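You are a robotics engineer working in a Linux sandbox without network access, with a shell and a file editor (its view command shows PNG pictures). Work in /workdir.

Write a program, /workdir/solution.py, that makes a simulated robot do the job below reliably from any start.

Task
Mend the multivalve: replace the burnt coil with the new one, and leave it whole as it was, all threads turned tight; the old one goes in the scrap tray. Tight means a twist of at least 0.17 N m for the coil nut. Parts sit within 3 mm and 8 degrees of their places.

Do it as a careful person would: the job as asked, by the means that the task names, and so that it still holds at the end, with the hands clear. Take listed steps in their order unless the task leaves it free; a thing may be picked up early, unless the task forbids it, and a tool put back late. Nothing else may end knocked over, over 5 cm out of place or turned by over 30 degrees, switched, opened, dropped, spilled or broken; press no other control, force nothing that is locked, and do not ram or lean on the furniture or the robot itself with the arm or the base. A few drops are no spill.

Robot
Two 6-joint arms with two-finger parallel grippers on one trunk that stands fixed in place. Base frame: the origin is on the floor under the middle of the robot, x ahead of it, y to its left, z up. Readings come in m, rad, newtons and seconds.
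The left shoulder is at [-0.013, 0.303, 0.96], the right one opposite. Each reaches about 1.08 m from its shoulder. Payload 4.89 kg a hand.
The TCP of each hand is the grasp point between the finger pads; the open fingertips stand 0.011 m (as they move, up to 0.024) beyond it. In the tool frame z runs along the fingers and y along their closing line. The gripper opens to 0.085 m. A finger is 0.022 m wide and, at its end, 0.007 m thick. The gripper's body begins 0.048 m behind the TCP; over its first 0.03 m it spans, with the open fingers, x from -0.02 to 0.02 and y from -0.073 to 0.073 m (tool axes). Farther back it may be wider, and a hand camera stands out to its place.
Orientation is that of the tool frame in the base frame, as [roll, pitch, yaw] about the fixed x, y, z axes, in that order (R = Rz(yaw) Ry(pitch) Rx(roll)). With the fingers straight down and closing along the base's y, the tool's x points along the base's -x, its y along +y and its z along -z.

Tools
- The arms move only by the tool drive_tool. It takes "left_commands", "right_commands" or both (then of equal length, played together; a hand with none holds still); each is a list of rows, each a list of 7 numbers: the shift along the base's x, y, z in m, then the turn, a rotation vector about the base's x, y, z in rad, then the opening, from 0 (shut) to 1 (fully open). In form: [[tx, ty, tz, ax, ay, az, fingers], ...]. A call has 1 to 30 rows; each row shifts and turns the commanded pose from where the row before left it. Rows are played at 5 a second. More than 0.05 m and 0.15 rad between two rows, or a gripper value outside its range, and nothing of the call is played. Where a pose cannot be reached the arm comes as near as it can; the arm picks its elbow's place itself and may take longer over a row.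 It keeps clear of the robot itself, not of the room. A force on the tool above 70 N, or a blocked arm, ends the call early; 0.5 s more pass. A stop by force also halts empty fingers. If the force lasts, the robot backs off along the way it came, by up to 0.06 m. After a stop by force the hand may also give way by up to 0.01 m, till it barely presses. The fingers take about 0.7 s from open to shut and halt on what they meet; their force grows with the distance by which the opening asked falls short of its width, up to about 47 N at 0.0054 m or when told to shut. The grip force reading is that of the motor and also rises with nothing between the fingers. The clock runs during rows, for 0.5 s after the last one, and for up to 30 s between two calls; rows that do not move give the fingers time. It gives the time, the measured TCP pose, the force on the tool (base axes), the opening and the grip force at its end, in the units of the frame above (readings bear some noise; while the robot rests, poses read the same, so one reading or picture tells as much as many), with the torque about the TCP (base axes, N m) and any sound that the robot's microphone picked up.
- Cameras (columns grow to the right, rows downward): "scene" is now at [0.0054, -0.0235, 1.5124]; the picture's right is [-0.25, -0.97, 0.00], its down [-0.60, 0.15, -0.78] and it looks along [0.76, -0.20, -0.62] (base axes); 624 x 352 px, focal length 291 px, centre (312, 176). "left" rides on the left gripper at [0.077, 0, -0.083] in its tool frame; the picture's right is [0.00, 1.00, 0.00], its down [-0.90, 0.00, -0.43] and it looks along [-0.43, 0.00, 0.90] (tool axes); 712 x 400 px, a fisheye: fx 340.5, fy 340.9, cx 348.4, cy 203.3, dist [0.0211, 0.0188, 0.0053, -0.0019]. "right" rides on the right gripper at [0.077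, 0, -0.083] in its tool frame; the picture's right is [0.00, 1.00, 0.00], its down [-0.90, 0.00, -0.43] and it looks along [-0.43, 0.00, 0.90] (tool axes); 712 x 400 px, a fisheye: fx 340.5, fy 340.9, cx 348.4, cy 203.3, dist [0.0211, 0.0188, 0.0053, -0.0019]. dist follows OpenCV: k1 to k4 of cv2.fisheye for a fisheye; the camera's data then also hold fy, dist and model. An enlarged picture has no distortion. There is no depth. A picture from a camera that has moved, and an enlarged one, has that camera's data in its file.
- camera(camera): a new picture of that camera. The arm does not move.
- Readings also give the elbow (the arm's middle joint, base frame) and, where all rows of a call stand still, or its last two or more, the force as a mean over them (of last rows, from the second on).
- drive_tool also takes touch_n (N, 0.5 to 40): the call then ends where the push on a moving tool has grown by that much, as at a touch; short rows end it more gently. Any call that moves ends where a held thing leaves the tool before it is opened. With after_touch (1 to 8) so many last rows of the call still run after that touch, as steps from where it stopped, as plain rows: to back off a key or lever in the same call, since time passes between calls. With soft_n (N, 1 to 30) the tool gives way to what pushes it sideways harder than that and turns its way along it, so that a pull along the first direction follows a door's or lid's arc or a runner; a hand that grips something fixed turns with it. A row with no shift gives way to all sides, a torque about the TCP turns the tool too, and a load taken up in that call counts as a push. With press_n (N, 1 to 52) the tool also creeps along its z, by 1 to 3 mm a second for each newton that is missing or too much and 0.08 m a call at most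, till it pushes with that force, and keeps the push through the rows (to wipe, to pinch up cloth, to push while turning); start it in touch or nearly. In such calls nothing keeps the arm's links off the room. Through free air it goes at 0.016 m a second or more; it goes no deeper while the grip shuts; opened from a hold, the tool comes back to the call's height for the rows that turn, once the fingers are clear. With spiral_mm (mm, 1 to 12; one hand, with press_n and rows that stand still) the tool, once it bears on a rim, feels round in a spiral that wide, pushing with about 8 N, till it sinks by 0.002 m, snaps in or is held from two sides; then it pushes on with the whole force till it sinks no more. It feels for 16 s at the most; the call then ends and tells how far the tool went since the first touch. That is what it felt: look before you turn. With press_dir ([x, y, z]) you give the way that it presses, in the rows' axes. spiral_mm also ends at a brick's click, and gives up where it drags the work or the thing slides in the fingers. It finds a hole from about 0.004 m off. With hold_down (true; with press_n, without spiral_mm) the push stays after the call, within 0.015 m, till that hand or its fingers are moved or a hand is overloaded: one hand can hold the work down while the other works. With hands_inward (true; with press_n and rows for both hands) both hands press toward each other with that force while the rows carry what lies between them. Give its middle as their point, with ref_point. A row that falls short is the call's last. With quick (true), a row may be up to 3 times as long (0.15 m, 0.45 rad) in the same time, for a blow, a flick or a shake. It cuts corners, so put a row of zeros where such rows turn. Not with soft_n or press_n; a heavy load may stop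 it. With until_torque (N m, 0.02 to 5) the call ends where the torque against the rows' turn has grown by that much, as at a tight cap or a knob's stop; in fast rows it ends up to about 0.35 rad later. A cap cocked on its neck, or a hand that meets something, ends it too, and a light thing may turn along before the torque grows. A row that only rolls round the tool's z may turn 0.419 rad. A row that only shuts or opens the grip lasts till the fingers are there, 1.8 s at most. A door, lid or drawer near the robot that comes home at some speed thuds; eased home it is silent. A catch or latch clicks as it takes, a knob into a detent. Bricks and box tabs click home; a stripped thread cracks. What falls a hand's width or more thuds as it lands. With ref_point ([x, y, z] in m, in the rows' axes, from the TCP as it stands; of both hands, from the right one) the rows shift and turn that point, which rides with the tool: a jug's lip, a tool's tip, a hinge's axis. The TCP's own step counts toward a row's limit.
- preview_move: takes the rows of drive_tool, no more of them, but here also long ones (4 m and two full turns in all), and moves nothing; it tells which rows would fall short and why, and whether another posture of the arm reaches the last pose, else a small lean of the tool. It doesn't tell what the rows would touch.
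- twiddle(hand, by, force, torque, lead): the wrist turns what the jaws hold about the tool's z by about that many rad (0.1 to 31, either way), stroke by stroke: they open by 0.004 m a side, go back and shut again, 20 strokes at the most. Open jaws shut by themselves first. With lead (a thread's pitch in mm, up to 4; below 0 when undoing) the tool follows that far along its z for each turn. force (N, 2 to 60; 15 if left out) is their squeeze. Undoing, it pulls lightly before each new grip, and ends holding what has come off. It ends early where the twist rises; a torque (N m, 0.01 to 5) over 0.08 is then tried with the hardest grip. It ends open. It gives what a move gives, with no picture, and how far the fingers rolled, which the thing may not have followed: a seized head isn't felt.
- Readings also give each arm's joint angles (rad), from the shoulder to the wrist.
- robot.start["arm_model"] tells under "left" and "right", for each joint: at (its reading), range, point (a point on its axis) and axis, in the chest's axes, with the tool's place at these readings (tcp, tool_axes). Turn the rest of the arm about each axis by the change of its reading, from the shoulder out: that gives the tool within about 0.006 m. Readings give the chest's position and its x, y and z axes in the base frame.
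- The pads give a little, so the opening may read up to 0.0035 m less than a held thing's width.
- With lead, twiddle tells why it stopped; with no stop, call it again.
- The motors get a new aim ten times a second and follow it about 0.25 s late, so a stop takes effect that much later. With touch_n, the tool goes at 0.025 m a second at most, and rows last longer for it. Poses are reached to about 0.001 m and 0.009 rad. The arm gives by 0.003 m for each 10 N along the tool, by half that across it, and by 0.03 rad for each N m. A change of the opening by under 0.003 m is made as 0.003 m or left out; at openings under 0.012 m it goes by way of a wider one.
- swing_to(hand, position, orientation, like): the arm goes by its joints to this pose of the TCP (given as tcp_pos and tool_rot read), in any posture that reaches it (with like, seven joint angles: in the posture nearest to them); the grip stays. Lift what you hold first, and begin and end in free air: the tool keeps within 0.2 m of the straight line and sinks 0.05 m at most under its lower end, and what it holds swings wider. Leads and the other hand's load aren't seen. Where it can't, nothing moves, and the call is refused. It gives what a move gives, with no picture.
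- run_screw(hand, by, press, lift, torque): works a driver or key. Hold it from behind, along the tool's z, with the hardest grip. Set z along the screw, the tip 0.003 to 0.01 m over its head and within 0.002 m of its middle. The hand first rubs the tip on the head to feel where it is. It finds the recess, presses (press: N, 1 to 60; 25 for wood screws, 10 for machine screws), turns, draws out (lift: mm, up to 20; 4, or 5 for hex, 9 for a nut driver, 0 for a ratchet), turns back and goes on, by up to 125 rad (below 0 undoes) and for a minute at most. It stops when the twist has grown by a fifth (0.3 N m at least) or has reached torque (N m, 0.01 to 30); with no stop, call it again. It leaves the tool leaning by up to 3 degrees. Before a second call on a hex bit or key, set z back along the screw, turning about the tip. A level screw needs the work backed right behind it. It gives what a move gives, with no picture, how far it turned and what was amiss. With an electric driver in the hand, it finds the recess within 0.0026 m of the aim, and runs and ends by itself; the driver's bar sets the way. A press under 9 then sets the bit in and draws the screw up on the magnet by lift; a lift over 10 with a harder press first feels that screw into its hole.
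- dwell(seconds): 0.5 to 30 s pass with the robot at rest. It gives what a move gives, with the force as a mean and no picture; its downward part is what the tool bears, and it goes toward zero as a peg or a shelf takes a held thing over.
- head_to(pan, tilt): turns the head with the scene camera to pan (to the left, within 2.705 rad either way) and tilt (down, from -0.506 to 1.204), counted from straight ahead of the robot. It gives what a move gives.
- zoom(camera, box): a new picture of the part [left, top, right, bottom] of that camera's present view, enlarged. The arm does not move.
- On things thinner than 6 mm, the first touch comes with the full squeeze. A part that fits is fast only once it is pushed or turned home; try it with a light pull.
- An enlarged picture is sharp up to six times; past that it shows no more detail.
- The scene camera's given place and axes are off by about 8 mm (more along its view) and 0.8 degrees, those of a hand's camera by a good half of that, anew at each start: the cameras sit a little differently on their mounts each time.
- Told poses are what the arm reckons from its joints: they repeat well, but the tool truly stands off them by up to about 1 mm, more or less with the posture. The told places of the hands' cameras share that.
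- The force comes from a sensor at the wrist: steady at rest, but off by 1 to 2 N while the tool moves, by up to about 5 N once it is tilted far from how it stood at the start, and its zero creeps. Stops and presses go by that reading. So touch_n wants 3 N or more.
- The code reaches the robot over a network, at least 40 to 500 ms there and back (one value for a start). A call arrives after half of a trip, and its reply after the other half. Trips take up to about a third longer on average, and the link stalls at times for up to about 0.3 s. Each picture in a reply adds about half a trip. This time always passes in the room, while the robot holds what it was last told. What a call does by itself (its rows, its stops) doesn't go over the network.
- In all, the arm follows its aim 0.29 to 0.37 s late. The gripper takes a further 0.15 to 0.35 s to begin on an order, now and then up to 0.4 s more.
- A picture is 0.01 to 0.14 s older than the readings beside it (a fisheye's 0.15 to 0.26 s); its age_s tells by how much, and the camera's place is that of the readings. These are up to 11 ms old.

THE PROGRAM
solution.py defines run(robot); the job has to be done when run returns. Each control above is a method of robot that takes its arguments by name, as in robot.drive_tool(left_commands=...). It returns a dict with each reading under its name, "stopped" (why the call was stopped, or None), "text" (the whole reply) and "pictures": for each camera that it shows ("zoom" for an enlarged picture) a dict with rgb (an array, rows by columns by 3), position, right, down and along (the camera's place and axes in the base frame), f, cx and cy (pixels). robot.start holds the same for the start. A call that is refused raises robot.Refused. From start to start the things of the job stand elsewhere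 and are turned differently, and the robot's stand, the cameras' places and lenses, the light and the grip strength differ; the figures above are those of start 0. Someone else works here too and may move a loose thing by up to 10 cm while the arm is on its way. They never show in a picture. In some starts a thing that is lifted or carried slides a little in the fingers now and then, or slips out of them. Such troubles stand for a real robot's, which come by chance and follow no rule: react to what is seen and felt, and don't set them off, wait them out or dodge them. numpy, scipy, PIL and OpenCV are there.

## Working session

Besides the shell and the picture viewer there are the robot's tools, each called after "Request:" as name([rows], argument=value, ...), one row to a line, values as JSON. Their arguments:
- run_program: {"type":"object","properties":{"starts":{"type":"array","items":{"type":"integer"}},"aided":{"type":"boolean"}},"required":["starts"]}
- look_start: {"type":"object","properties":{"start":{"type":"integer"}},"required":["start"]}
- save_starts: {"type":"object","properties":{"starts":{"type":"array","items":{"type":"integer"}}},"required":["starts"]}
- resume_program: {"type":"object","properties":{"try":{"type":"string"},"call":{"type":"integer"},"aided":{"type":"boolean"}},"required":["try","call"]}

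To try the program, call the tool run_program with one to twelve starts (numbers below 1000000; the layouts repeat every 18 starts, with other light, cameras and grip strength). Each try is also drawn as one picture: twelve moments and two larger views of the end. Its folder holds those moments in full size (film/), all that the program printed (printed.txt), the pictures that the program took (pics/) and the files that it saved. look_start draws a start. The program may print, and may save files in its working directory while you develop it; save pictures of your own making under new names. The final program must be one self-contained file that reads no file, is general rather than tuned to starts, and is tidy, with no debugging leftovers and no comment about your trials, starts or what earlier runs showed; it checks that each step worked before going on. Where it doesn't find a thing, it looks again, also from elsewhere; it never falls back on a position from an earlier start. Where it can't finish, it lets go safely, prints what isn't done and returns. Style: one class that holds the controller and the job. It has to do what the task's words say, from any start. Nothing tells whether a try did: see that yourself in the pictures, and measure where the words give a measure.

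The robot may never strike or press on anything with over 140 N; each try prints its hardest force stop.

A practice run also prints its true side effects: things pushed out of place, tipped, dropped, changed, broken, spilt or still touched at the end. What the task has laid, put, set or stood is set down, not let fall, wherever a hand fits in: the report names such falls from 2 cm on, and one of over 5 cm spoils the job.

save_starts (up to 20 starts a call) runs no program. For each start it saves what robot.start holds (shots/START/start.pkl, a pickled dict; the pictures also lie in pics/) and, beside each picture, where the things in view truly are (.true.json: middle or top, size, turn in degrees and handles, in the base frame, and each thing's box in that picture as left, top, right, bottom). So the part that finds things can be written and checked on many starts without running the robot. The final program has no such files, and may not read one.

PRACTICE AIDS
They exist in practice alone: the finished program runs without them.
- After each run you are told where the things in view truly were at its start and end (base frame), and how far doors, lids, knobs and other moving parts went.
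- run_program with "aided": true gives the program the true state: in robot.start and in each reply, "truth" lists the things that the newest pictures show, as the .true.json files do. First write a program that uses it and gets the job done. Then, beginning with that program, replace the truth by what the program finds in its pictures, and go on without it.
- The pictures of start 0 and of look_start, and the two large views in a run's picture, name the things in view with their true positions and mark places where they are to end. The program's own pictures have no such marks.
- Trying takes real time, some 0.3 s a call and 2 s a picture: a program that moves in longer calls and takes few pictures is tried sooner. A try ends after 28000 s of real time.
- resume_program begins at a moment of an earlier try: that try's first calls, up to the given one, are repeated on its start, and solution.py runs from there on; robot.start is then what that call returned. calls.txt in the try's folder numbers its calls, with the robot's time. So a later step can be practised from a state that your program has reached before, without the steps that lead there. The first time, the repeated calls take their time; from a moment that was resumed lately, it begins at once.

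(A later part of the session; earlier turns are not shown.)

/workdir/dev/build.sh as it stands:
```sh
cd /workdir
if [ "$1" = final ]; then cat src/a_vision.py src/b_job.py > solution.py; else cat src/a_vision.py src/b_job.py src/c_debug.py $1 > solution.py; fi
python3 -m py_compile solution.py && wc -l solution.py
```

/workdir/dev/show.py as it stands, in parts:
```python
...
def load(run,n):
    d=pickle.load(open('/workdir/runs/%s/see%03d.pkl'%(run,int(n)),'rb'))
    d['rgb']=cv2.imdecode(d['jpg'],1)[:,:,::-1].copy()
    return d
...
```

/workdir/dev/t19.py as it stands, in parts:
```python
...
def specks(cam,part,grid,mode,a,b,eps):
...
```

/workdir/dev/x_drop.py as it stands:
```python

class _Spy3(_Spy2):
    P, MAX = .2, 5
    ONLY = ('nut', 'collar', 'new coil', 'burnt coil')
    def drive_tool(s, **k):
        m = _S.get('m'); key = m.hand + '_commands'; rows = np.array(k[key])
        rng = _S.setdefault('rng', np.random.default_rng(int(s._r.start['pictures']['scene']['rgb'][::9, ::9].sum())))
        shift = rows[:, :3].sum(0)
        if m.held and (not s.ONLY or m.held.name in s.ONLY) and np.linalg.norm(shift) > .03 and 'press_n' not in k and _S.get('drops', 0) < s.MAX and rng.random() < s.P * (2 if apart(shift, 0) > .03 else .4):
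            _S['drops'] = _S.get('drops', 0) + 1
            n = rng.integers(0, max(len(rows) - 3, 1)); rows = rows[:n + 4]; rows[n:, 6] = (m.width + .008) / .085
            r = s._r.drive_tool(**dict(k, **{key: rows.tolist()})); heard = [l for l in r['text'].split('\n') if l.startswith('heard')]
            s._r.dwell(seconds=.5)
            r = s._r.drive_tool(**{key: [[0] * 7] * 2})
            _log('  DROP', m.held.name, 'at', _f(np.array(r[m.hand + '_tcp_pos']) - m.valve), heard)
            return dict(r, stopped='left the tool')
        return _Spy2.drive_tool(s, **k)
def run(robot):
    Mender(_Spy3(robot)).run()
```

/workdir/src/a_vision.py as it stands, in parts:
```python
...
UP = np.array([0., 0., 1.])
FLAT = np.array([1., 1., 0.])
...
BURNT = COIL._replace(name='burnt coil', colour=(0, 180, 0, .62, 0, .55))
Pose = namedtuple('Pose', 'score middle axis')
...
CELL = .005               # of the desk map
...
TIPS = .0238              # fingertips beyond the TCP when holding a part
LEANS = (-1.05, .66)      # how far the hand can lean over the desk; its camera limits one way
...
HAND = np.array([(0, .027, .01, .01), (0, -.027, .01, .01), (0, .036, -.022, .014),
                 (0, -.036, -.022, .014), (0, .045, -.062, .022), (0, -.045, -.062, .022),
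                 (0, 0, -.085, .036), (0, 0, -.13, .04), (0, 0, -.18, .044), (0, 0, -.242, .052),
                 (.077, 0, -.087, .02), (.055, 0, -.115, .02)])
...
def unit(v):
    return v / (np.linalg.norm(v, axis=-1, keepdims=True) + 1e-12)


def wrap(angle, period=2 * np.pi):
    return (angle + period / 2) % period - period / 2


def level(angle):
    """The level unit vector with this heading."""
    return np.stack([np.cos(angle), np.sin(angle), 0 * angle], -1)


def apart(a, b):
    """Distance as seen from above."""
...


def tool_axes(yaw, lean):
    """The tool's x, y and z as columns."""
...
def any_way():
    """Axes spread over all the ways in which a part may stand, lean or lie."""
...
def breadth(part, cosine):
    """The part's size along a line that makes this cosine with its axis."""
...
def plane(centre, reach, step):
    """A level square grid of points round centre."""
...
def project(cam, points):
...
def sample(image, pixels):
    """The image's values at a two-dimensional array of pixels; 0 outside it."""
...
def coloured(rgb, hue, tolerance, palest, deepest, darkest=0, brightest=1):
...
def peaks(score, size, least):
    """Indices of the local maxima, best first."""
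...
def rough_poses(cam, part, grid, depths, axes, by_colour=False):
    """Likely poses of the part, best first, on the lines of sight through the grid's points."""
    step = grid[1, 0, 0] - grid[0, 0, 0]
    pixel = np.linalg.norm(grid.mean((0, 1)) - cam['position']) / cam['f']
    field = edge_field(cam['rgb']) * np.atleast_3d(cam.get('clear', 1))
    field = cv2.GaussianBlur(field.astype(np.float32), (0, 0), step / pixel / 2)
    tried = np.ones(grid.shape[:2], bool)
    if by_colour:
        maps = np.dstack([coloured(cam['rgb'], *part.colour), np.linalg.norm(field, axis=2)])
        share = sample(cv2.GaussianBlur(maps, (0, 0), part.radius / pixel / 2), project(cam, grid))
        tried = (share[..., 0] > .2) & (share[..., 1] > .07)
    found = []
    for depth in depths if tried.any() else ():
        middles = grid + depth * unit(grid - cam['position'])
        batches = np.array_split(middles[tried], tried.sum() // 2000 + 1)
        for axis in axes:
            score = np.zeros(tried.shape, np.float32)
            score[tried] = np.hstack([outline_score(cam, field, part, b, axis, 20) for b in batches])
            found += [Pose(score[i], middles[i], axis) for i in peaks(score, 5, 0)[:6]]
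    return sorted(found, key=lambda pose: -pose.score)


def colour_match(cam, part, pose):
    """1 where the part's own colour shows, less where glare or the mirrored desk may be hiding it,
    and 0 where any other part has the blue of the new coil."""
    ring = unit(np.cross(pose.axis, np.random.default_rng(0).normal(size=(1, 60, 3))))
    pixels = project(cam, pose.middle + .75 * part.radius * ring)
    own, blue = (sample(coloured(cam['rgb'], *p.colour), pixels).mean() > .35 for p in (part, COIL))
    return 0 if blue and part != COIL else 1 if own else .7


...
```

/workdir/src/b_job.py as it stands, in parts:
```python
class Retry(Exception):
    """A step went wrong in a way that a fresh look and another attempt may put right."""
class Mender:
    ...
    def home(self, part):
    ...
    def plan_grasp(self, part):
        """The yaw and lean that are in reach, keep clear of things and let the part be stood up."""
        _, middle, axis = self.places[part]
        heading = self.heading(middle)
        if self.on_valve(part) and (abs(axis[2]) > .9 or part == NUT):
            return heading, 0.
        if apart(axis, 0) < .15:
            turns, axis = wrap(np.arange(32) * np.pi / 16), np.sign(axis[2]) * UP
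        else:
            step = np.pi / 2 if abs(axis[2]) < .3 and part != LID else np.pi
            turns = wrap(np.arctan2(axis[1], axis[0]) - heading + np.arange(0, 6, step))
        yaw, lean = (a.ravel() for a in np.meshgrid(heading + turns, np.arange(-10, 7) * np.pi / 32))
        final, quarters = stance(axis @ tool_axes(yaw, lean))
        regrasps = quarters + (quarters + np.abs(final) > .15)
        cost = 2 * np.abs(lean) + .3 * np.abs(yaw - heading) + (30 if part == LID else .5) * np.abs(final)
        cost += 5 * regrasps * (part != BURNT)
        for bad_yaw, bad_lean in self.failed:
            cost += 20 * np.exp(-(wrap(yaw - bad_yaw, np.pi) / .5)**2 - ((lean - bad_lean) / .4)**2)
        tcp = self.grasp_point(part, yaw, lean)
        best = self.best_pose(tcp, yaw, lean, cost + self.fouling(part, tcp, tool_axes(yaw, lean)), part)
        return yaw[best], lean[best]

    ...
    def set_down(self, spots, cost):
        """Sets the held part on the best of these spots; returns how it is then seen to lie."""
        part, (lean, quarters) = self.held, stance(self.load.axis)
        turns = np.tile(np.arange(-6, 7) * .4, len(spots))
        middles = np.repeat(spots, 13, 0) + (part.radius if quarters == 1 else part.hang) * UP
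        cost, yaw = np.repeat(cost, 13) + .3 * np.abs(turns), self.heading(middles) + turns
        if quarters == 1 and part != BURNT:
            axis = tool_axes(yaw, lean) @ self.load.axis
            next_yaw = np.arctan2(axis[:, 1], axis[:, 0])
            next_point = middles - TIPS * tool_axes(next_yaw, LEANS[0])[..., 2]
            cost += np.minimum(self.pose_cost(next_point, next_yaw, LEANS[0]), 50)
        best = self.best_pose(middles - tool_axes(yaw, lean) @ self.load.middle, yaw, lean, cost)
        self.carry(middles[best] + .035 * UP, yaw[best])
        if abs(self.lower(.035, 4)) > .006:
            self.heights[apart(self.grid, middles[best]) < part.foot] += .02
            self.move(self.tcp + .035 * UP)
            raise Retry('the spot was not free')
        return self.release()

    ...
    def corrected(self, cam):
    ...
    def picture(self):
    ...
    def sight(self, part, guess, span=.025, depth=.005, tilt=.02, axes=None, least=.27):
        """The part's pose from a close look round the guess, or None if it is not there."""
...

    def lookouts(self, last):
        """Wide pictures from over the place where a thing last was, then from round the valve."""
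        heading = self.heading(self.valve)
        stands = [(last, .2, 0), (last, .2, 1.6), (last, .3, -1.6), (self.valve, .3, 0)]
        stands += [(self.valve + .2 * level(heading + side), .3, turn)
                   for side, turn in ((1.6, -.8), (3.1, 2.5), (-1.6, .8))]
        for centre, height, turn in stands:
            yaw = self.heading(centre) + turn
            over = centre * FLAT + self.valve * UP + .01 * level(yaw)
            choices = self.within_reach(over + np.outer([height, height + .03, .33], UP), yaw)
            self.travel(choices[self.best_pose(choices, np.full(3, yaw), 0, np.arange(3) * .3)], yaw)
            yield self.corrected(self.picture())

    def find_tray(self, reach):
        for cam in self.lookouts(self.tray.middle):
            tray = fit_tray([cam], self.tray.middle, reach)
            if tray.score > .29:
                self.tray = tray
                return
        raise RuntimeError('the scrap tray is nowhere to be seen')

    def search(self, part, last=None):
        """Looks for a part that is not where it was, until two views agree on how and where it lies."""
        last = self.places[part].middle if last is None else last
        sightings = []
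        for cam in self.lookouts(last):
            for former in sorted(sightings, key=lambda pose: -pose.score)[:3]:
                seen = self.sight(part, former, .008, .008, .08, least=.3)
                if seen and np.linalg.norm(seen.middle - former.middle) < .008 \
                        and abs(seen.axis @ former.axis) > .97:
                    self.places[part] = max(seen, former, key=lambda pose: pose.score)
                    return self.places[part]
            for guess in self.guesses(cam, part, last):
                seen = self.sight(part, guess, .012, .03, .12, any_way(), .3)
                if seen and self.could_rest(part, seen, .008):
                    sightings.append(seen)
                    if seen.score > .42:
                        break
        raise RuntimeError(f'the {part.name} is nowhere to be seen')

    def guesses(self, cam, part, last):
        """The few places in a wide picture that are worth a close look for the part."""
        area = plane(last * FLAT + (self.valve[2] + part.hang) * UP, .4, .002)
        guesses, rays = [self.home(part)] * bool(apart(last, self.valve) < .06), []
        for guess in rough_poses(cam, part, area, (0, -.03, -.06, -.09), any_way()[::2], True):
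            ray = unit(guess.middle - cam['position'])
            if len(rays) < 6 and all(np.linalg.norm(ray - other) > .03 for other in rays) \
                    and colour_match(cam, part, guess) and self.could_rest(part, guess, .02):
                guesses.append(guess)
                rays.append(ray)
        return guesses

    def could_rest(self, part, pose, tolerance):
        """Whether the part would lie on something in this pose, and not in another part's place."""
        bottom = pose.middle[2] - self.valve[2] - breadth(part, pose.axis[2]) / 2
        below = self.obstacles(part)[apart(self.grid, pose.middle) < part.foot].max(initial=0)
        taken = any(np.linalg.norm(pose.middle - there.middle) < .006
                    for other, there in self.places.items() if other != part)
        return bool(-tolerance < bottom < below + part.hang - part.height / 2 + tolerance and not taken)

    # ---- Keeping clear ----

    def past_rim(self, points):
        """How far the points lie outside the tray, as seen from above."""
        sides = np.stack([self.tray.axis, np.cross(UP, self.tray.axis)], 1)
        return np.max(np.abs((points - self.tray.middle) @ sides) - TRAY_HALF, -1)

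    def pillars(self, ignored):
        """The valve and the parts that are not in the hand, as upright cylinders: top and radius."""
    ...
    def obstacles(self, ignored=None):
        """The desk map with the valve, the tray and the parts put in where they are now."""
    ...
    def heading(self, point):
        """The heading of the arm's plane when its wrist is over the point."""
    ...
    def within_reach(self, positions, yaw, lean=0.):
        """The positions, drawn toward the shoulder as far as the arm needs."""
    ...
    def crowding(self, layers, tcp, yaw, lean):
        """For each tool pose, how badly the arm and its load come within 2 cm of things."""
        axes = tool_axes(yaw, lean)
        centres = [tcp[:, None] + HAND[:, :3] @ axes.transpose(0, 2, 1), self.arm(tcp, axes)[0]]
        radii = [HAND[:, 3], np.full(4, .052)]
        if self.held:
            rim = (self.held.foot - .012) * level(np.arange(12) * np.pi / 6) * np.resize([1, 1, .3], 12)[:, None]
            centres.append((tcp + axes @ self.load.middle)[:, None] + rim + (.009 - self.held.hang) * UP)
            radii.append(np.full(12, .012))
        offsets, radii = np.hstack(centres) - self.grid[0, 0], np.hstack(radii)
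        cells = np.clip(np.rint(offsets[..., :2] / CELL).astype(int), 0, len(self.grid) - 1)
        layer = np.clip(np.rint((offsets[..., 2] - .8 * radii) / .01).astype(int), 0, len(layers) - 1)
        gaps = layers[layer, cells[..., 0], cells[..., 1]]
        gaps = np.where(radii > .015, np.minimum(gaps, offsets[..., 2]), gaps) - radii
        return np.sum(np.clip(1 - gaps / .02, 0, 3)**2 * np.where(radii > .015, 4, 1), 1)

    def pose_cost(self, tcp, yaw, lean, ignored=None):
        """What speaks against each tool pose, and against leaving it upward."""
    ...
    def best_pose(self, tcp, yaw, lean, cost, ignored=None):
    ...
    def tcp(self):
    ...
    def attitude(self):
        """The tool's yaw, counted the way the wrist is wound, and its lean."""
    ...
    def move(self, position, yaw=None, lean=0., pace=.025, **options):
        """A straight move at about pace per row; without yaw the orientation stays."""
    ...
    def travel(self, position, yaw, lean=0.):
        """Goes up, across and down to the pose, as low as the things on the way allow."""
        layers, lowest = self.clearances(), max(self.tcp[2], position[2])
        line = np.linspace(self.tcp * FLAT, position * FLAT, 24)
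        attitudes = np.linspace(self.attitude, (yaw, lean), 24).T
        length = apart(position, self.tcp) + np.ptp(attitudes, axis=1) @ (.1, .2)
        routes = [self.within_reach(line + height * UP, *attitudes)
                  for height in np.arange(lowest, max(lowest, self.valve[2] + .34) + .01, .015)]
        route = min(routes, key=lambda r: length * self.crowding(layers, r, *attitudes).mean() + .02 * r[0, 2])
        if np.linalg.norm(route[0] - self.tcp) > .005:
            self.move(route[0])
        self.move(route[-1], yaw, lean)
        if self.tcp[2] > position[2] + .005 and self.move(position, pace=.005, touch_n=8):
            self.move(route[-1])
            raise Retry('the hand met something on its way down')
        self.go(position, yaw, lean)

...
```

```bash
cd /workdir && for r in runs/0{08,09,10,11,12,13,14,16,18,19}_*; do grep -H -i 'slipped' $r/printed.txt | cut -c1-140; done; for r in runs/0{14,16,18,19}_*; do grep -H -B1 -A1 'left the tool' $r/log.txt | cut -c1-170; done
```

```text
runs/014_start10/printed.txt:Trying again to put the burnt coil in the scrap tray: the burnt coil slipped out of the fingers
runs/014_start14/printed.txt:Trying again to start the nut on its thread: the nut slipped out of the fingers
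runs/014_start17/printed.txt:Trying again to take the lid off: the lid slipped out of the fingers
runs/018_start25/printed.txt:Trying again to take the lid off: the lid slipped out of the fingers
runs/018_start25/printed.txt:Trying again to take the nut off: the nut slipped out of the fingers
runs/018_start28/printed.txt:Trying again to start the nut on its thread: the nut slipped out of the fingers
runs/019_start37/printed.txt:Trying again to start the nut on its thread: the nut slipped out of the fingers
runs/019_start37/printed.txt:Trying again to start the nut on its thread: the nut slipped out of the fingers
runs/014_start10/log.txt-      282.1 n2 [0.0 0.0 0.0] at [747.8 332.5 866.3] [0.063 -0.002] F [0.3 1.1 0.9] Mz 0.02 w 32.0 g 39 
runs/014_start10/log.txt:      STOP stopped in row 12 (left hand): the held thing left the tool; the commanded pose is now the measured one 
runs/014_start10/log.txt-      288.9 n2 [0.0 0.0 0.0] at [747.4 333.1 894.4] [0.064 -0.000] F [0.5 0.5 -0.2] Mz -0.01 w 48.5 g 0 
runs/014_start14/log.txt-      436.1 n7 [0.0 0.0 25.0] at [758.0 223.8 818.6] [-0.095 -0.002] F [-0.6 -0.2 -0.5] Mz -0.02 w 24.5 g 37 
runs/014_start14/log.txt:      STOP stopped in row 5 (left hand): the held thing left the tool; the commanded pose is now the measured one 
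runs/014_start14/log.txt-      440.3 n2 [0.0 0.0 0.0] at [758.3 223.3 930.0] [-0.097 -0.005] F [-1.4 -0.2 -0.4] Mz 0.00 w 41.1 g 0 
runs/014_start17/log.txt-      68.3 n12 [0.0 0.0 25.0] at [718.5 334.3 946.6] [0.081 -0.005] F [0.4 0.2 -2.1] Mz -0.03 w 29.3 g 39  heard: pop
runs/014_start17/log.txt:      STOP stopped in row 5 (left hand): the held thing left the tool; the commanded pose is now the measured one 
runs/014_start17/log.txt-      72.5 n2 [0.0 0.0 0.0] at [718.7 334.4 980.5] [0.081 -0.005] F [0.5 0.2 -0.5] Mz -0.02 w 46.4 g 0 
runs/018_start25/log.txt-      66.8 n7 [0.0 0.0 42.9] at [811.9 -303.3 979.0] [-0.020 -0.004] F [-0.6 -0.3 -1.4] Mz -0.01 w 29.7 g 36 
runs/018_start25/log.txt:      STOP stopped in row 9 (right hand): the held thing left the tool; the commanded pose is now the measured one ['heard: thud']
runs/018_start25/log.txt-      72.1 n2 [0.0 0.0 0.0] at [920.3 -451.1 978.7] [-0.185 0.003] F [-1.0 0.2 1.0] Mz 0.01 w 42.2 g 0 
runs/018_start28/log.txt-      584.5 n7 [0.0 0.0 25.0] at [818.7 170.9 814.1] [-0.150 0.003] F [-0.2 -0.6 -0.2] Mz 0.01 w 24.8 g 46 
runs/018_start28/log.txt:      STOP stopped in row 6 (left hand): the held thing left the tool; the commanded pose is now the measured one ['heard: thud']
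runs/018_start28/log.txt-      589.6 n2 [0.0 0.0 0.0] at [818.9 171.0 925.0] [-0.150 0.003] F [-0.1 -0.5 0.3] Mz -0.02 w 36.8 g 0 
runs/019_start37/log.txt-      423.7 n2 [0.0 0.0 0.0] at [955.3 367.1 788.7] [0.093 0.005] F [0.2 0.3 0.4] Mz -0.01 w 23.2 g 40 
runs/019_start37/log.txt:      STOP stopped in row 6 (left hand): the held thing left the tool; the commanded pose is now the measured one 
runs/019_start37/log.txt-      428.4 n2 [0.0 0.0 0.0] at [955.6 366.9 812.9] [0.093 0.007] F [0.2 -0.4 0.0] Mz -0.01 w 34.7 g 0 
--
runs/019_start37/log.txt-      486.0 n2 [0.0 0.0 0.0] at [955.7 367.2 788.0] [0.091 -0.007] F [-0.1 0.2 0.0] Mz 0.01 w 23.2 g 40 
runs/019_start37/log.txt:      STOP stopped in row 7 (left hand): the held thing left the tool; the commanded pose is now the measured one 
runs/019_start37/log.txt-      490.8 n2 [0.0 0.0 0.0] at [955.4 366.7 813.3] [0.091 -0.007] F [0.3 0.0 -0.3] Mz 0.00 w 34.7 g 0 
```

```bash
cd /workdir && cp src/a_vision.py old/a_vision_v2.py && cp src/b_job.py old/b_job_v2.py && python3 - <<'E'
import re
p='src/a_vision.py'; s=open(p).read()
s=s.replace("""        maps = np.dstack([coloured(cam['rgb'], *part.colour), np.linalg.norm(field, axis=2)])
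        share = sample(cv2.GaussianBlur(maps, (0, 0), part.radius / pixel / 2), project(cam, grid))
        tried = (share[..., 0] > .2) & (share[..., 1] > .07)
""","""        maps = np.dstack([coloured(cam['rgb'], *part.colour), np.linalg.norm(field, axis=2), field])
        share = sample(cv2.GaussianBlur(maps, (0, 0), part.radius / pixel / 2), project(cam, grid))
        curved = share[..., 1] - np.linalg.norm(share[..., 2:], axis=2)
        tried = (share[..., 0] > .2) & (curved > .07)
""")
s=s.replace('''def colour_match(cam, part, pose):''','''def specks(cam, part, grid):
    """Spots of about the part's size that stand out from plain surroundings, best first."""
    image = cv2.GaussianBlur(np.sqrt(cam['rgb'].astype(np.float32)), (0, 0), 1)
    contrast = np.linalg.norm(cv2.morphologyEx(image, cv2.MORPH_GRADIENT, np.ones((3, 3))), axis=2)
    contrast = 1 + sample((contrast - 1) * cam['clear'], project(cam, grid))
    r = apart(plane(0 * UP, 2.4 * part.radius, grid[1, 0, 0] - grid[0, 0, 0]), 0) / part.radius
    spot, ring = (cv2.filter2D(contrast, -1, mask / mask.sum()) for mask in (r < 1, abs(r - 2) < .4))
    score = spot / (ring + .1)
    return [Pose(score[i], grid[i], UP) for i in peaks(score, 15, 2)]


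def colour_match(cam, part, pose):''')
open(p,'w').write(s)
p='src/b_job.py'; s=open(p).read()
a=s.index("    def lookouts(self, last):"); b=s.index("    def find_tray(self, reach):")
s=s[:a]+'''    def look_over(self, centre, height, turn):
        """Brings the hand over the point, at this height over the desk or as low as there is room."""
        yaw = self.heading(centre) + turn
        over = centre * FLAT + self.valve * UP + .01 * level(yaw)
        choices = self.within_reach(over + np.outer(np.linspace(height, .33, 5), UP), yaw)
        self.travel(choices[self.best_pose(choices, np.full(5, yaw), 0, np.arange(5) * .2)], yaw)

    def lookouts(self, last):
        """Wide pictures from over the place where a thing last was, then from round the valve."""
        stands = [(last, .2, 0), (last, .2, 1.6), (last, .3, -1.6), (self.valve, .3, 0)]
        stands += [(self.valve + .2 * level(self.heading(self.valve) + side), .3, turn)
                   for side, turn in ((1.6, -.8), (3.1, 2.5), (-1.6, .8))]
        for stand in stands:
            self.look_over(*stand)
            yield self.corrected(self.picture())

'''+s[b:]
a=s.index("    def search(self, part, last=None):"); b=s.index("    # ---- Keeping clear ----")
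s=s[:a]+'''    def search(self, part, last=None):
        """Looks for a part that is not where it was, until two views agree on how it lies."""
        last = self.places[part].middle if last is None else last
        for cam in self.lookouts(last):
            turn = np.copysign(1.1, self.heading(self.tcp) - self.attitude[0])
            for first in self.sightings(cam, part, last)[:2]:
                self.look_over(first.middle, first.middle[2] - self.valve[2] + .1, turn)
                second = self.sight(part, first, .012, .012, .08, least=.3)
                if second and abs(second.axis @ first.axis) > .96 and self.could_rest(part, second, .008):
                    ray = unit(first.middle - cam['position'])
                    if np.linalg.norm(np.cross(second.middle - first.middle, ray)) < .005:
                        self.places[part] = second
                        return second
        raise RuntimeError(f'the {part.name} is nowhere to be seen')

    def sightings(self, cam, part, last):
        """Takes close looks at the likely places in a wide picture; returns what may be the part."""
        found = []
        for guess in self.guesses(cam, part, last):
            depth = min(.01 + self.support(part, guess), .03)
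            seen = self.sight(part, guess, .012, depth, .12, any_way(), .3)
            if seen and self.could_rest(part, seen, .014):
                found.append(seen)
                if seen.score > .42:
                    break
        return sorted(found, key=lambda pose: -pose.score)

    def guesses(self, cam, part, last):
        """The places worth a close look: lone spots on bare desk, then the best outlines."""
        area = plane(last * FLAT + (self.valve[2] + part.hang) * UP, .4, .002)
        lone = [pose for pose in specks(cam, part, area) if self.support(part, pose) == 0
                and not self.off_desk[apart(self.grid, pose.middle) < CELL].all()]
        guesses, rays = [self.home(part)] * bool(apart(last, self.valve) < .06), []
        for guess in lone[:2] + rough_poses(cam, part, area, (0, -.03, -.06, -.09), any_way()[::2], True):
            ray = unit(guess.middle - cam['position'])
            if len(rays) < 7 and all(np.linalg.norm(ray - other) > .03 for other in rays) \\
                    and colour_match(cam, part, guess) and self.could_rest(part, guess, .02):
                guesses.append(guess)
                rays.append(ray)
        return guesses

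    def support(self, part, pose):
        """The height of the tallest thing that the part could lie on there."""
        return self.obstacles(part)[apart(self.grid, pose.middle) < part.foot].max(initial=0)

    def could_rest(self, part, pose, tolerance):
        """Whether the part would lie on something in this pose, and not in another part's place."""
        bottom = pose.middle[2] - self.valve[2] - breadth(part, pose.axis[2]) / 2
        highest = self.support(part, pose) + part.hang - part.height / 2
        taken = any(np.linalg.norm(pose.middle - there.middle) < .006
                    for other, there in self.places.items() if other != part)
        return bool(-tolerance < bottom < highest + tolerance and not taken)

'''+s[b:]
s=s.replace("radii = [HAND[:, 3], np.full(4, .052)]","radii = [HAND[:, 3], (.055, .06, .078, .07)]")
s=s.replace("""        if self.tcp[2] > position[2] + .005 and self.move(position, pace=.005, touch_n=8):
            self.move(route[-1])
            raise Retry('the hand met something on its way down')
""","""        if self.tcp[2] > position[2] + .005:
            if self.move(position, pace=.005, touch_n=8) or self.tcp[2] > position[2] + .005:
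                self.failed.append((yaw, lean))
                self.move(route[-1])
                raise Retry('the arm met something on its way down')
""")
s=s.replace("""        if quarters == 1 and part != BURNT:
            axis = tool_axes(yaw, lean) @ self.load.axis
            next_yaw = np.arctan2(axis[:, 1], axis[:, 0])
            next_point = middles - TIPS * tool_axes(next_yaw, LEANS[0])[..., 2]
            cost += np.minimum(self.pose_cost(next_point, next_yaw, LEANS[0]), 50)
""","""        if quarters and part != BURNT:
            axis = tool_axes(yaw, lean) @ self.load.axis
            next_yaw = np.arctan2(axis[:, 1], axis[:, 0]) if quarters == 1 else yaw
            for next_lean in LEANS:
                next_point = middles - TIPS * tool_axes(next_yaw, next_lean)[..., 2]
                cost += np.minimum(self.pose_cost(next_point, next_yaw, next_lean), 50)
""")
open(p,'w').write(s)
E
grep -n "depths\|def rough" src/a_vision.py | head; sh dev/build.sh dev/x_drop.py
```

```text
195:def rough_poses(cam, part, grid, depths, axes, by_colour=False):
208:    for depth in depths if tried.any() else ():
244:    depths = np.arange(-round(depth / layer), round(depth / layer) + 1) * layer
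249:    for _, middle, axis in rough_poses(cam, part, plane(guess, span, step), depths, axes)[:4]:
1247 solution.py
```

```bash
cd /workdir && python3 - <<'E'
p='src/b_job.py'; s=open(p).read()
s=s.replace("""            for next_lean in LEANS:
                next_point = middles - TIPS * tool_axes(next_yaw, next_lean)[..., 2]
                cost += np.minimum(self.pose_cost(next_point, next_yaw, next_lean), 50)
""","""            next_point = middles - TIPS * tool_axes(next_yaw, LEANS[0])[..., 2]
            cost += np.minimum(self.pose_cost(next_point, next_yaw, LEANS[0]), 50)
""")
s=s.replace("""            turns = wrap(np.arctan2(axis[1], axis[0]) - heading + np.arange(0, 6, step))
""","""            turns = wrap(np.arctan2(axis[1], axis[0]) - heading + np.arange(0, 6, step))
            axis = unit(axis * FLAT) if abs(axis[2]) < .08 else axis
""")
open(p,'w').write(s)
E
sed -i "s/P, MAX = .2, 5/P, MAX = .3, 3/; s/ONLY = ('nut', 'collar', 'new coil', 'burnt coil')/ONLY = ('nut', 'collar')/" dev/x_drop.py; sh dev/build.sh dev/x_drop.py
```

```text
1247 solution.py
```

Request:
run_program(starts=[13,15,16,0,3,7,1,2], aided=true)

```text
start 13: the program ran to its end; ended at 1063 s after 510 calls; force stops 0; side effects: none; picture: runs/022_start13/film.png
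truly, at the start (base frame, m): coil middle [0.927, -0.363, 0.767], turned -161.0 degrees; sealing collar middle [0.8, -0.299, 0.855], turned -87.0 degrees; coil nut middle [0.8, -0.299, 0.867], turned 54.0 degrees; housing lid middle [0.801, -0.316, 0.854], turned -87.0 degrees; burnt coil middle [0.8, -0.299, 0.835], turned -87.0 degrees; scrap top [0.88, -0.121, 0.756], turned -84.0 degrees; next turn key middle [0.719, 0.062, 0.779], slid to -0.0 (shut 0.0, open 0.003); back turn key middle [0.716, 0.108, 0.779], slid to -0.0 (shut 0.0, open 0.003)
truly, at the end (base frame, m): coil middle [0.8, -0.299, 0.835], turned -157.0 degrees; sealing collar middle [0.8, -0.299, 0.855], turned -88.0 degrees; coil nut middle [0.8, -0.299, 0.865], turned -54.0 degrees; housing lid middle [0.801, -0.316, 0.854], turned -86.0 degrees; burnt coil middle [0.879, -0.128, 0.771], turned -52.0 degrees; scrap top [0.88, -0.121, 0.756], turned -84.0 degrees; scrap tray middle [0.88, -0.121, 0.765], turned -84.0 degrees; duster middle [0.711, -0.147, 0.764], its own corners [[0.751, -0.093, 0.755], [0.74, -0.09, 0.761], [0.725, -0.077, 0.762], [0.747, -0.094, 0.773]], 30% lying open; multivalve middle [0.801, -0.316, 0.809], turned -87.0 degrees; bulb kit box middle [0.907, 0.101, 0.797], turned -174.0 degrees; next turn key middle [0.719, 0.062, 0.779], slid to -0.0 (shut 0.0, open 0.003); turn call box middle [0.718, 0.08, 0.764], turned -87.0 degrees; till cash key middle [1.043, 0.093, 0.805], slid to -0.0 (shut 0.0, open 0.003); back turn key middle [0.716, 0.108, 0.779], slid to -0.0 (shut 0.0, open 0.003); till total key middle [1.091, 0.095, 0.805], slid to -0.0 (shut 0.0, open 0.003); leaflet middle [1.186, -0.284, 0.885], turned -79.0 degrees
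truly, parts that move: next turn key slides from 0 (shut) to 3 (open) mm: -0 at the start, -0 to -0 on the way, -0 at the end; back turn key slides from 0 (shut) to 3 (open) mm: -0 at the start, -0 to -0 on the way, -0 at the end; till cash key slides from 0 (shut) to 3 (open) mm: -0 at the start, -0 to -0 on the way, -0 at the end; till total key slides from 0 (shut) to 3 (open) mm: -0 at the start, -0 to -0 on the way, -0 at the end; till void key slides from 0 (shut) to 3 (open) mm: -0 at the start, -0 to -0 on the way, -0 at the end
Trying again to take the nut off: the nut slipped out of the fingers
Trying again to take the nut off: the nut slipped out of the fingers
Trying again to take the nut off: the hand met something above the nut
Trying again to take the nut off: the hand met something above the nut
Trying again to take the nut off: the nut slipped out of the fingers
Trying again to take the nut off: the hand met something above the nut
Trying again to take the nut off: the hand met something above the nut
The multivalve is mended.

start 15: the program ran to its end; ended at 958 s after 536 calls; force stops 0; side effects: mv coil on the floor; picture: runs/022_start15/film.png
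truly, at the start (base frame, m): coil middle [0.969, 0.049, 0.779], turned 120.0 degrees; housing lid middle [0.827, 0.223, 0.866], turned -50.0 degrees; burnt coil middle [0.816, 0.236, 0.847], turned -50.0 degrees; scrap top [0.775, 0.426, 0.768], turned -47.0 degrees; next turn key middle [0.537, 0.479, 0.791], slid to -0.0 (shut 0.0, open 0.003); back turn key middle [0.507, 0.514, 0.791], slid to -0.0 (shut 0.0, open 0.003); turn call box middle [0.525, 0.492, 0.776], turned -50.0 degrees; bulb kit box middle [0.665, 0.621, 0.799], turned -45.0 degrees; oil filter box middle [0.575, 0.715, 0.814], turned -56.0 degrees
truly, at the end (base frame, m): coil middle [0.811, -0.368, 0.02], turned -78.0 degrees; sealing collar middle [0.771, 0.03, 0.769], turned 142.0 degrees; coil nut middle [0.692, 0.177, 0.77], turned 0.0 degrees; housing lid middle [0.931, 0.358, 0.804], turned -41.0 degrees; burnt coil middle [0.779, 0.429, 0.783], turned -31.0 degrees; scrap top [0.775, 0.426, 0.768], turned -47.0 degrees; multivalve middle [0.827, 0.223, 0.821], turned -50.0 degrees; quotation sheet middle [1.156, -0.05, 0.997], its own corners [[1.123, 0.129, 0.996], [0.976, -0.021, 0.997], [1.189, -0.229, 0.996], [1.336, -0.079, 0.996]], 100% lying open; duster middle [0.654, 0.307, 0.776], its own corners [[0.654, 0.373, 0.767], [0.643, 0.369, 0.773], [0.625, 0.372, 0.774], [0.65, 0.373, 0.785]], 29% lying open; pen middle [1.197, -0.117, 1.001], turned -105.0 degrees
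truly, parts that move: next turn key slides from 0 (shut) to 3 (open) mm: -0 at the start, -0 to -0 on the way, -0 at the end; back turn key slides from 0 (shut) to 3 (open) mm: -0 at the start, -0 to -0 on the way, -0 at the end; till cash key slides from 0 (shut) to 3 (open) mm: -0 at the start, -0 to -0 on the way, -0 at the end; till total key slides from 0 (shut) to 3 (open) mm: -0 at the start, -0 to -0 on the way, -0 at the end; till void key slides from 0 (shut) to 3 (open) mm: -0 at the start, -0 to -0 on the way, -0 at the end; till no sale key slides from 0 (shut) to 3 (open) mm: -0 at the start, -0 to -0 on the way, -0 at the end
Trying again to take the collar off: the collar slipped out of the fingers
Trying again to take the collar off: the collar slipped out of the fingers
Trying again to take the collar off: the collar slipped out of the fingers
Trying again to fit the new coil: it has turned in the fingers
Trying again to fit the new coil: it has turned in the fingers
Trying again to fit the new coil: the new coil slipped out of the fingers
Trying again to fit the new coil: the new coil slipped out of the fingers
Trying again to fit the new coil: the new coil slipped out of the fingers
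Stopped: the new coil is nowhere to be seen. Not done: fit the new coil; fit the collar; start the nut on its thread; tighten the nut; press the lid on; see that the burnt coil is still in the tray

start 16: the program ran to its end; ended at 625 s after 328 calls; force stops 0; side effects: none; picture: runs/022_start16/film.png
truly, at the start (base frame, m): coil middle [0.921, 0.105, 0.782], turned 49.0 degrees; sealing collar middle [0.83, 0.306, 0.87], turned -40.0 degrees; coil nut middle [0.83, 0.306, 0.882], turned 46.0 degrees; housing lid middle [0.843, 0.295, 0.87], turned -40.0 degrees; burnt coil middle [0.83, 0.306, 0.85], turned -40.0 degrees; scrap top [0.755, 0.486, 0.771], turned -37.0 degrees; next turn key middle [0.512, 0.494, 0.794], slid to -0.0 (shut 0.0, open 0.003); back turn key middle [0.477, 0.524, 0.794], slid to -0.0 (shut 0.0, open 0.003); turn call box middle [0.498, 0.506, 0.779], turned -40.0 degrees; duster middle [0.658, 0.347, 0.779], its own corners [[0.646, 0.412, 0.77], [0.637, 0.406, 0.776], [0.618, 0.406, 0.777], [0.643, 0.412, 0.788]], 29% lying open; bulb kit box middle [0.612, 0.658, 0.802], turned -35.0 degrees
truly, at the end (base frame, m): coil middle [0.83, 0.306, 0.85], turned 62.0 degrees; sealing collar middle [0.83, 0.306, 0.87], turned -39.0 degrees; coil nut middle [0.83, 0.306, 0.88], turned 8.0 degrees; housing lid middle [0.843, 0.295, 0.87], turned -40.0 degrees; burnt coil middle [0.757, 0.489, 0.786], turned -1.0 degrees; scrap top [0.755, 0.486, 0.771], turned -37.0 degrees; scrap tray middle [0.755, 0.486, 0.78], turned -37.0 degrees; duster middle [0.658, 0.347, 0.779], its own corners [[0.646, 0.412, 0.77], [0.637, 0.406, 0.776], [0.618, 0.406, 0.777], [0.643, 0.412, 0.788]], 29% lying open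; multivalve middle [0.843, 0.295, 0.824], turned -40.0 degrees; bulb kit box middle [0.612, 0.658, 0.802], turned -35.0 degrees; till cash key middle [0.712, 0.752, 0.82], slid to -0.0 (shut 0.0, open 0.003); next turn key middle [0.512, 0.494, 0.794], slid to -0.0 (shut 0.0, open 0.003); till total key middle [0.743, 0.789, 0.82], slid to -0.0 (shut 0.0, open 0.003); turn call box middle [0.498, 0.506, 0.779], turned -40.0 degrees; leaflet middle [1.101, 0.549, 0.9], turned -43.0 degrees; back turn key middle [0.477, 0.524, 0.794], slid to -0.0 (shut 0.0, open 0.003)
truly, parts that move: next turn key slides from 0 (shut) to 3 (open) mm: -0 at the start, -0 to -0 on the way, -0 at the end; back turn key slides from 0 (shut) to 3 (open) mm: -0 at the start, -0 to -0 on the way, -0 at the end; till cash key slides from 0 (shut) to 3 (open) mm: -0 at the start, -0 to -0 on the way, -0 at the end; till total key slides from 0 (shut) to 3 (open) mm: -0 at the start, -0 to -0 on the way, -0 at the end; till void key slides from 0 (shut) to 3 (open) mm: -0 at the start, -0 to -0 on the way, -0 at the end; till no sale key slides from 0 (shut) to 3 (open) mm: -0 at the start, -0 to -0 on the way, -0 at the end
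The multivalve is mended.

start 0: the program ran to its end; ended at 783 s after 415 calls; force stops 0; side effects: none; picture: runs/022_start0/film.png
truly, at the start (base frame, m): coil middle [0.827, -0.485, 0.777], turned -51.0 degrees; housing lid middle [0.81, -0.322, 0.864], turned -87.0 degrees; burnt coil middle [0.809, -0.305, 0.845], turned -87.0 degrees; scrap top [0.89, -0.127, 0.766], turned -84.0 degrees
truly, at the end (base frame, m): coil middle [0.81, -0.305, 0.845], turned -38.0 degrees; sealing collar middle [0.81, -0.305, 0.865], turned -86.0 degrees; coil nut middle [0.81, -0.304, 0.875], turned -56.0 degrees; housing lid middle [0.811, -0.321, 0.864], turned -86.0 degrees; burnt coil middle [0.888, -0.132, 0.781], turned -98.0 degrees; scrap top [0.89, -0.127, 0.766], turned -84.0 degrees; scrap tray middle [0.89, -0.127, 0.775], turned -84.0 degrees; duster middle [0.721, -0.152, 0.774], its own corners [[0.76, -0.098, 0.765], [0.75, -0.095, 0.771], [0.737, -0.082, 0.772], [0.758, -0.096, 0.783]], 29% lying open; multivalve middle [0.811, -0.321, 0.819], turned -87.0 degrees; next turn key middle [0.729, 0.056, 0.789], slid to -0.0 (shut 0.0, open 0.003); bulb kit box middle [0.917, 0.095, 0.797], turned -82.0 degrees; turn call box middle [0.728, 0.074, 0.774], turned -87.0 degrees; back turn key middle [0.726, 0.102, 0.789], slid to -0.0 (shut 0.0, open 0.003); till cash key middle [1.054, 0.087, 0.815], slid to -0.0 (shut 0.0, open 0.003); leaflet middle [1.172, -0.306, 0.895], turned -88.0 degrees; till total key middle [1.102, 0.089, 0.815], slid to -0.0 (shut 0.0, open 0.003)
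truly, parts that move: next turn key slides from 0 (shut) to 3 (open) mm: -0 at the start, -0 to -0 on the way, -0 at the end; back turn key slides from 0 (shut) to 3 (open) mm: -0 at the start, -0 to -0 on the way, -0 at the end; till cash key slides from 0 (shut) to 3 (open) mm: -0 at the start, -0 to -0 on the way, -0 at the end; till total key slides from 0 (shut) to 3 (open) mm: -0 at the start, -0 to -0 on the way, -0 at the end; till void key slides from 0 (shut) to 3 (open) mm: -0 at the start, -0 to -0 on the way, -0 at the end
Trying again to take the nut off: the nut slipped out of the fingers
The multivalve is mended.

start 3: the program ran to its end; ended at 872 s after 468 calls; force stops 0; side effects: none; picture: runs/022_start3/film.png
truly, at the start (base frame, m): coil middle [0.945, -0.419, 0.784], turned 60.0 degrees; sealing collar middle [0.81, -0.289, 0.872], turned -84.0 degrees; coil nut middle [0.81, -0.289, 0.883], turned 98.0 degrees; housing lid middle [0.811, -0.306, 0.872], turned -84.0 degrees; burnt coil middle [0.81, -0.289, 0.852], turned -84.0 degrees; scrap top [0.88, -0.107, 0.773], turned -81.0 degrees; next turn key middle [0.709, 0.067, 0.796], slid to -0.0 (shut 0.0, open 0.003); back turn key middle [0.704, 0.113, 0.796], slid to -0.0 (shut 0.0, open 0.003); turn call box middle [0.707, 0.085, 0.781], turned -84.0 degrees; duster middle [0.713, -0.141, 0.781], its own corners [[0.749, -0.086, 0.772], [0.738, -0.083, 0.778], [0.725, -0.071, 0.779], [0.746, -0.083, 0.79]], 29% lying open
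truly, at the end (base frame, m): coil middle [0.81, -0.289, 0.852], turned 123.0 degrees; sealing collar middle [0.81, -0.289, 0.872], turned -12.0 degrees; coil nut middle [0.81, -0.289, 0.882], turned -19.0 degrees; housing lid middle [0.811, -0.306, 0.872], turned -84.0 degrees; burnt coil middle [0.876, -0.112, 0.788], turned -71.0 degrees; scrap top [0.88, -0.107, 0.773], turned -81.0 degrees; scrap tray middle [0.88, -0.107, 0.782], turned -81.0 degrees; duster middle [0.713, -0.141, 0.781], its own corners [[0.749, -0.086, 0.772], [0.738, -0.083, 0.778], [0.725, -0.071, 0.779], [0.746, -0.083, 0.79]], 29% lying open; multivalve middle [0.811, -0.306, 0.826], turned -83.0 degrees; next turn key middle [0.709, 0.067, 0.796], slid to -0.0 (shut 0.0, open 0.003); bulb kit box middle [0.895, 0.116, 0.804], turned -79.0 degrees; turn call box middle [0.707, 0.085, 0.781], turned -84.0 degrees; back turn key middle [0.704, 0.113, 0.796], slid to -0.0 (shut 0.0, open 0.003); leaflet middle [1.166, -0.235, 0.902], turned -94.0 degrees; till cash key middle [1.031, 0.115, 0.822], slid to -0.0 (shut 0.0, open 0.003); till total key middle [1.079, 0.121, 0.822], slid to -0.0 (shut 0.0, open 0.003)
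truly, parts that move: next turn key slides from 0 (shut) to 3 (open) mm: -0 at the start, -0 to -0 on the way, -0 at the end; back turn key slides from 0 (shut) to 3 (open) mm: -0 at the start, -0 to -0 on the way, -0 at the end; till cash key slides from 0 (shut) to 3 (open) mm: -0 at the start, -0 to -0 on the way, -0 at the end; till total key slides from 0 (shut) to 3 (open) mm: -0 at the start, -0 to -0 on the way, -0 at the end; till void key slides from 0 (shut) to 3 (open) mm: -0 at the start, -0 to -0 on the way, -0 at the end
Trying again to take the nut off: the nut slipped out of the fingers
Trying again to take the collar off: the collar slipped out of the fingers
Trying again to fit the collar: the collar slipped out of the fingers
The multivalve is mended.

start 7: the program ran to its end; ended at 1016 s after 466 calls; force stops 0; side effects: none; picture: runs/022_start7/film.png
truly, at the start (base frame, m): coil middle [0.78, -0.442, 0.772], turned -77.0 degrees; housing lid middle [0.812, -0.303, 0.859], turned -86.0 degrees; scrap top [0.888, -0.107, 0.761], turned -83.0 degrees; next turn key middle [0.725, 0.074, 0.784], slid to -0.0 (shut 0.0, open 0.003); back turn key middle [0.722, 0.12, 0.784], slid to -0.0 (shut 0.0, open 0.003); multivalve middle [0.812, -0.303, 0.814], turned -86.0 degrees; turn call box middle [0.724, 0.092, 0.769], turned -86.0 degrees; quotation sheet middle [0.92, -0.717, 0.989], its own corners [[0.998, -0.552, 0.988], [0.791, -0.588, 0.989], [0.842, -0.881, 0.989], [1.049, -0.845, 0.989]], 100% lying open
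truly, at the end (base frame, m): coil middle [0.81, -0.286, 0.84], turned -66.0 degrees; sealing collar middle [0.81, -0.287, 0.859], turned -89.0 degrees; coil nut middle [0.81, -0.286, 0.87], turned 41.0 degrees; housing lid middle [0.812, -0.303, 0.859], turned -86.0 degrees; burnt coil middle [0.885, -0.117, 0.776], turned -74.0 degrees; scrap top [0.888, -0.107, 0.761], turned -83.0 degrees; scrap tray middle [0.888, -0.107, 0.769], turned -83.0 degrees; duster middle [0.72, -0.134, 0.768], its own corners [[0.759, -0.08, 0.76], [0.748, -0.077, 0.765], [0.735, -0.064, 0.766], [0.756, -0.078, 0.778]], 29% lying open; multivalve middle [0.812, -0.303, 0.814], turned -86.0 degrees; next turn key middle [0.725, 0.074, 0.784], slid to -0.0 (shut 0.0, open 0.003); bulb kit box middle [0.913, 0.115, 0.792], turned -81.0 degrees; turn call box middle [0.724, 0.092, 0.769], turned -86.0 degrees; back turn key middle [0.722, 0.12, 0.784], slid to -0.0 (shut 0.0, open 0.003); till cash key middle [1.05, 0.108, 0.81], slid to -0.0 (shut 0.0, open 0.003); till total key middle [1.098, 0.112, 0.81], slid to -0.0 (shut 0.0, open 0.003)
truly, parts that move: next turn key slides from 0 (shut) to 3 (open) mm: -0 at the start, -0 to -0 on the way, -0 at the end; back turn key slides from 0 (shut) to 3 (open) mm: -0 at the start, -0 to -0 on the way, -0 at the end; till cash key slides from 0 (shut) to 3 (open) mm: -0 at the start, -0 to -0 on the way, -0 at the end; till total key slides from 0 (shut) to 3 (open) mm: -0 at the start, -0 to -0 on the way, -0 at the end; till void key slides from 0 (shut) to 3 (open) mm: -0 at the start, -0 to -0 on the way, -0 at the end
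Trying again to take the nut off: the nut slipped out of the fingers
Trying again to take the nut off: the nut slipped out of the fingers
Trying again to take the nut off: the nut slipped out of the fingers
The multivalve is mended.

start 1: the program ran to its end; ended at 843 s after 452 calls; force stops 0; side effects: none; picture: runs/022_start1/film.png
truly, at the start (base frame, m): coil middle [0.888, 0.186, 0.778], turned -142.0 degrees; sealing collar middle [0.778, 0.364, 0.866], turned -42.0 degrees; coil nut middle [0.778, 0.364, 0.877], turned -141.0 degrees; housing lid middle [0.79, 0.353, 0.865], turned -42.0 degrees; burnt coil middle [0.778, 0.364, 0.846], turned -42.0 degrees; scrap top [0.708, 0.546, 0.767], turned -39.0 degrees; next turn key middle [0.464, 0.561, 0.79], slid to -0.0 (shut 0.0, open 0.003); back turn key middle [0.43, 0.592, 0.79], slid to -0.0 (shut 0.0, open 0.003); turn call box middle [0.451, 0.573, 0.775], turned -42.0 degrees; duster middle [0.607, 0.41, 0.775], its own corners [[0.596, 0.475, 0.766], [0.587, 0.469, 0.772], [0.568, 0.47, 0.773], [0.593, 0.475, 0.784]], 29% lying open
truly, at the end (base frame, m): coil middle [0.778, 0.365, 0.846], turned -129.0 degrees; sealing collar middle [0.777, 0.365, 0.866], turned -55.0 degrees; coil nut middle [0.778, 0.365, 0.876], turned 102.0 degrees; housing lid middle [0.79, 0.353, 0.865], turned -42.0 degrees; burnt coil middle [0.706, 0.547, 0.782], turned -25.0 degrees; scrap top [0.708, 0.546, 0.767], turned -39.0 degrees; scrap tray middle [0.708, 0.546, 0.776], turned -39.0 degrees; duster middle [0.607, 0.41, 0.775], its own corners [[0.596, 0.475, 0.766], [0.587, 0.469, 0.772], [0.568, 0.47, 0.773], [0.593, 0.475, 0.784]], 29% lying open; multivalve middle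 [0.79, 0.353, 0.82], turned -41.0 degrees; bulb kit box middle [0.569, 0.722, 0.798], turned -37.0 degrees; till cash key middle [0.672, 0.813, 0.816], slid to -0.0 (shut 0.0, open 0.003); next turn key middle [0.464, 0.561, 0.79], slid to -0.0 (shut 0.0, open 0.003); till total key middle [0.703, 0.849, 0.816], slid to -0.0 (shut 0.0, open 0.003); turn call box middle [0.451, 0.573, 0.775], turned -42.0 degrees; back turn key middle [0.43, 0.592, 0.79], slid to -0.0 (shut 0.0, open 0.003); leaflet middle [1.041, 0.689, 0.896], turned -38.0 degrees
truly, parts that move: next turn key slides from 0 (shut) to 3 (open) mm: -0 at the start, -0 to -0 on the way, -0 at the end; back turn key slides from 0 (shut) to 3 (open) mm: -0 at the start, -0 to -0 on the way, -0 at the end; till cash key slides from 0 (shut) to 3 (open) mm: -0 at the start, -0 to -0 on the way, -0 at the end; till total key slides from 0 (shut) to 3 (open) mm: -0 at the start, -0 to -0 on the way, -0 at the end; till void key slides from 0 (shut) to 3 (open) mm: -0 at the start, -0 to -0 on the way, -0 at the end; till no sale key slides from 0 (shut) to 3 (open) mm: -0 at the start, -0 to -0 on the way, -0 at the end
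Trying again to take the nut off: the nut slipped out of the fingers
Trying again to take the collar off: the collar slipped out of the fingers
Trying again to fit the collar: the collar slipped out of the fingers
The multivalve is mended.

start 2: the program ran to its end; ended at 1049 s after 471 calls; force stops 0; side effects: none; picture: runs/022_start2/film.png
truly, at the start (base frame, m): coil middle [1.018, 0.132, 0.771], turned 167.0 degrees; sealing collar middle [0.864, 0.213, 0.858], turned -51.0 degrees; coil nut middle [0.864, 0.213, 0.869], turned -51.0 degrees; housing lid middle [0.874, 0.2, 0.858], turned -51.0 degrees; burnt coil middle [0.864, 0.213, 0.839], turned -51.0 degrees; scrap top [0.823, 0.404, 0.76], turned -48.0 degrees; next turn key middle [0.585, 0.457, 0.783], slid to -0.0 (shut 0.0, open 0.003); back turn key middle [0.556, 0.493, 0.783], slid to -0.0 (shut 0.0, open 0.003); turn call box middle [0.574, 0.471, 0.768], turned -51.0 degrees
truly, at the end (base frame, m): coil middle [0.864, 0.213, 0.839], turned 149.0 degrees; sealing collar middle [0.864, 0.213, 0.858], turned 98.0 degrees; coil nut middle [0.863, 0.213, 0.869], turned 146.0 degrees; housing lid middle [0.874, 0.2, 0.858], turned -51.0 degrees; burnt coil middle [0.827, 0.406, 0.775], turned -173.0 degrees; scrap top [0.823, 0.404, 0.76], turned -48.0 degrees; scrap tray middle [0.823, 0.404, 0.768], turned -48.0 degrees; multivalve middle [0.874, 0.2, 0.813], turned -50.0 degrees; duster middle [0.702, 0.285, 0.767], its own corners [[0.702, 0.351, 0.759], [0.692, 0.347, 0.764], [0.674, 0.351, 0.765], [0.698, 0.352, 0.777]], 29% lying open; bulb kit box middle [0.714, 0.6, 0.791], turned -46.0 degrees; till cash key middle [0.829, 0.674, 0.809],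 slid to -0.0 (shut 0.0, open 0.003); next turn key middle [0.585, 0.457, 0.783], slid to -0.0 (shut 0.0, open 0.003); till total key middle [0.866, 0.704, 0.809], slid to -0.0 (shut 0.0, open 0.003); turn call box middle [0.574, 0.471, 0.768], turned -51.0 degrees; back turn key middle [0.556, 0.493, 0.783], slid to -0.0 (shut 0.0, open 0.003); leaflet middle [1.188, 0.398, 0.888], turned -54.0 degrees
truly, parts that move: next turn key slides from 0 (shut) to 3 (open) mm: -0 at the start, -0 to -0 on the way, -0 at the end; back turn key slides from 0 (shut) to 3 (open) mm: -0 at the start, -0 to -0 on the way, -0 at the end; till cash key slides from 0 (shut) to 3 (open) mm: -0 at the start, -0 to -0 on the way, -0 at the end; till total key slides from 0 (shut) to 3 (open) mm: -0 at the start, -0 to -0 on the way, -0 at the end; till void key slides from 0 (shut) to 3 (open) mm: -0 at the start, -0 to -0 on the way, -0 at the end
Trying again to take the nut off: the nut slipped out of the fingers
Trying again to take the collar off: the collar slipped out of the fingers
Trying again to take the collar off: the spot was not free
Trying again to take the collar off: the collar slipped out of the fingers
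The multivalve is mended.
```

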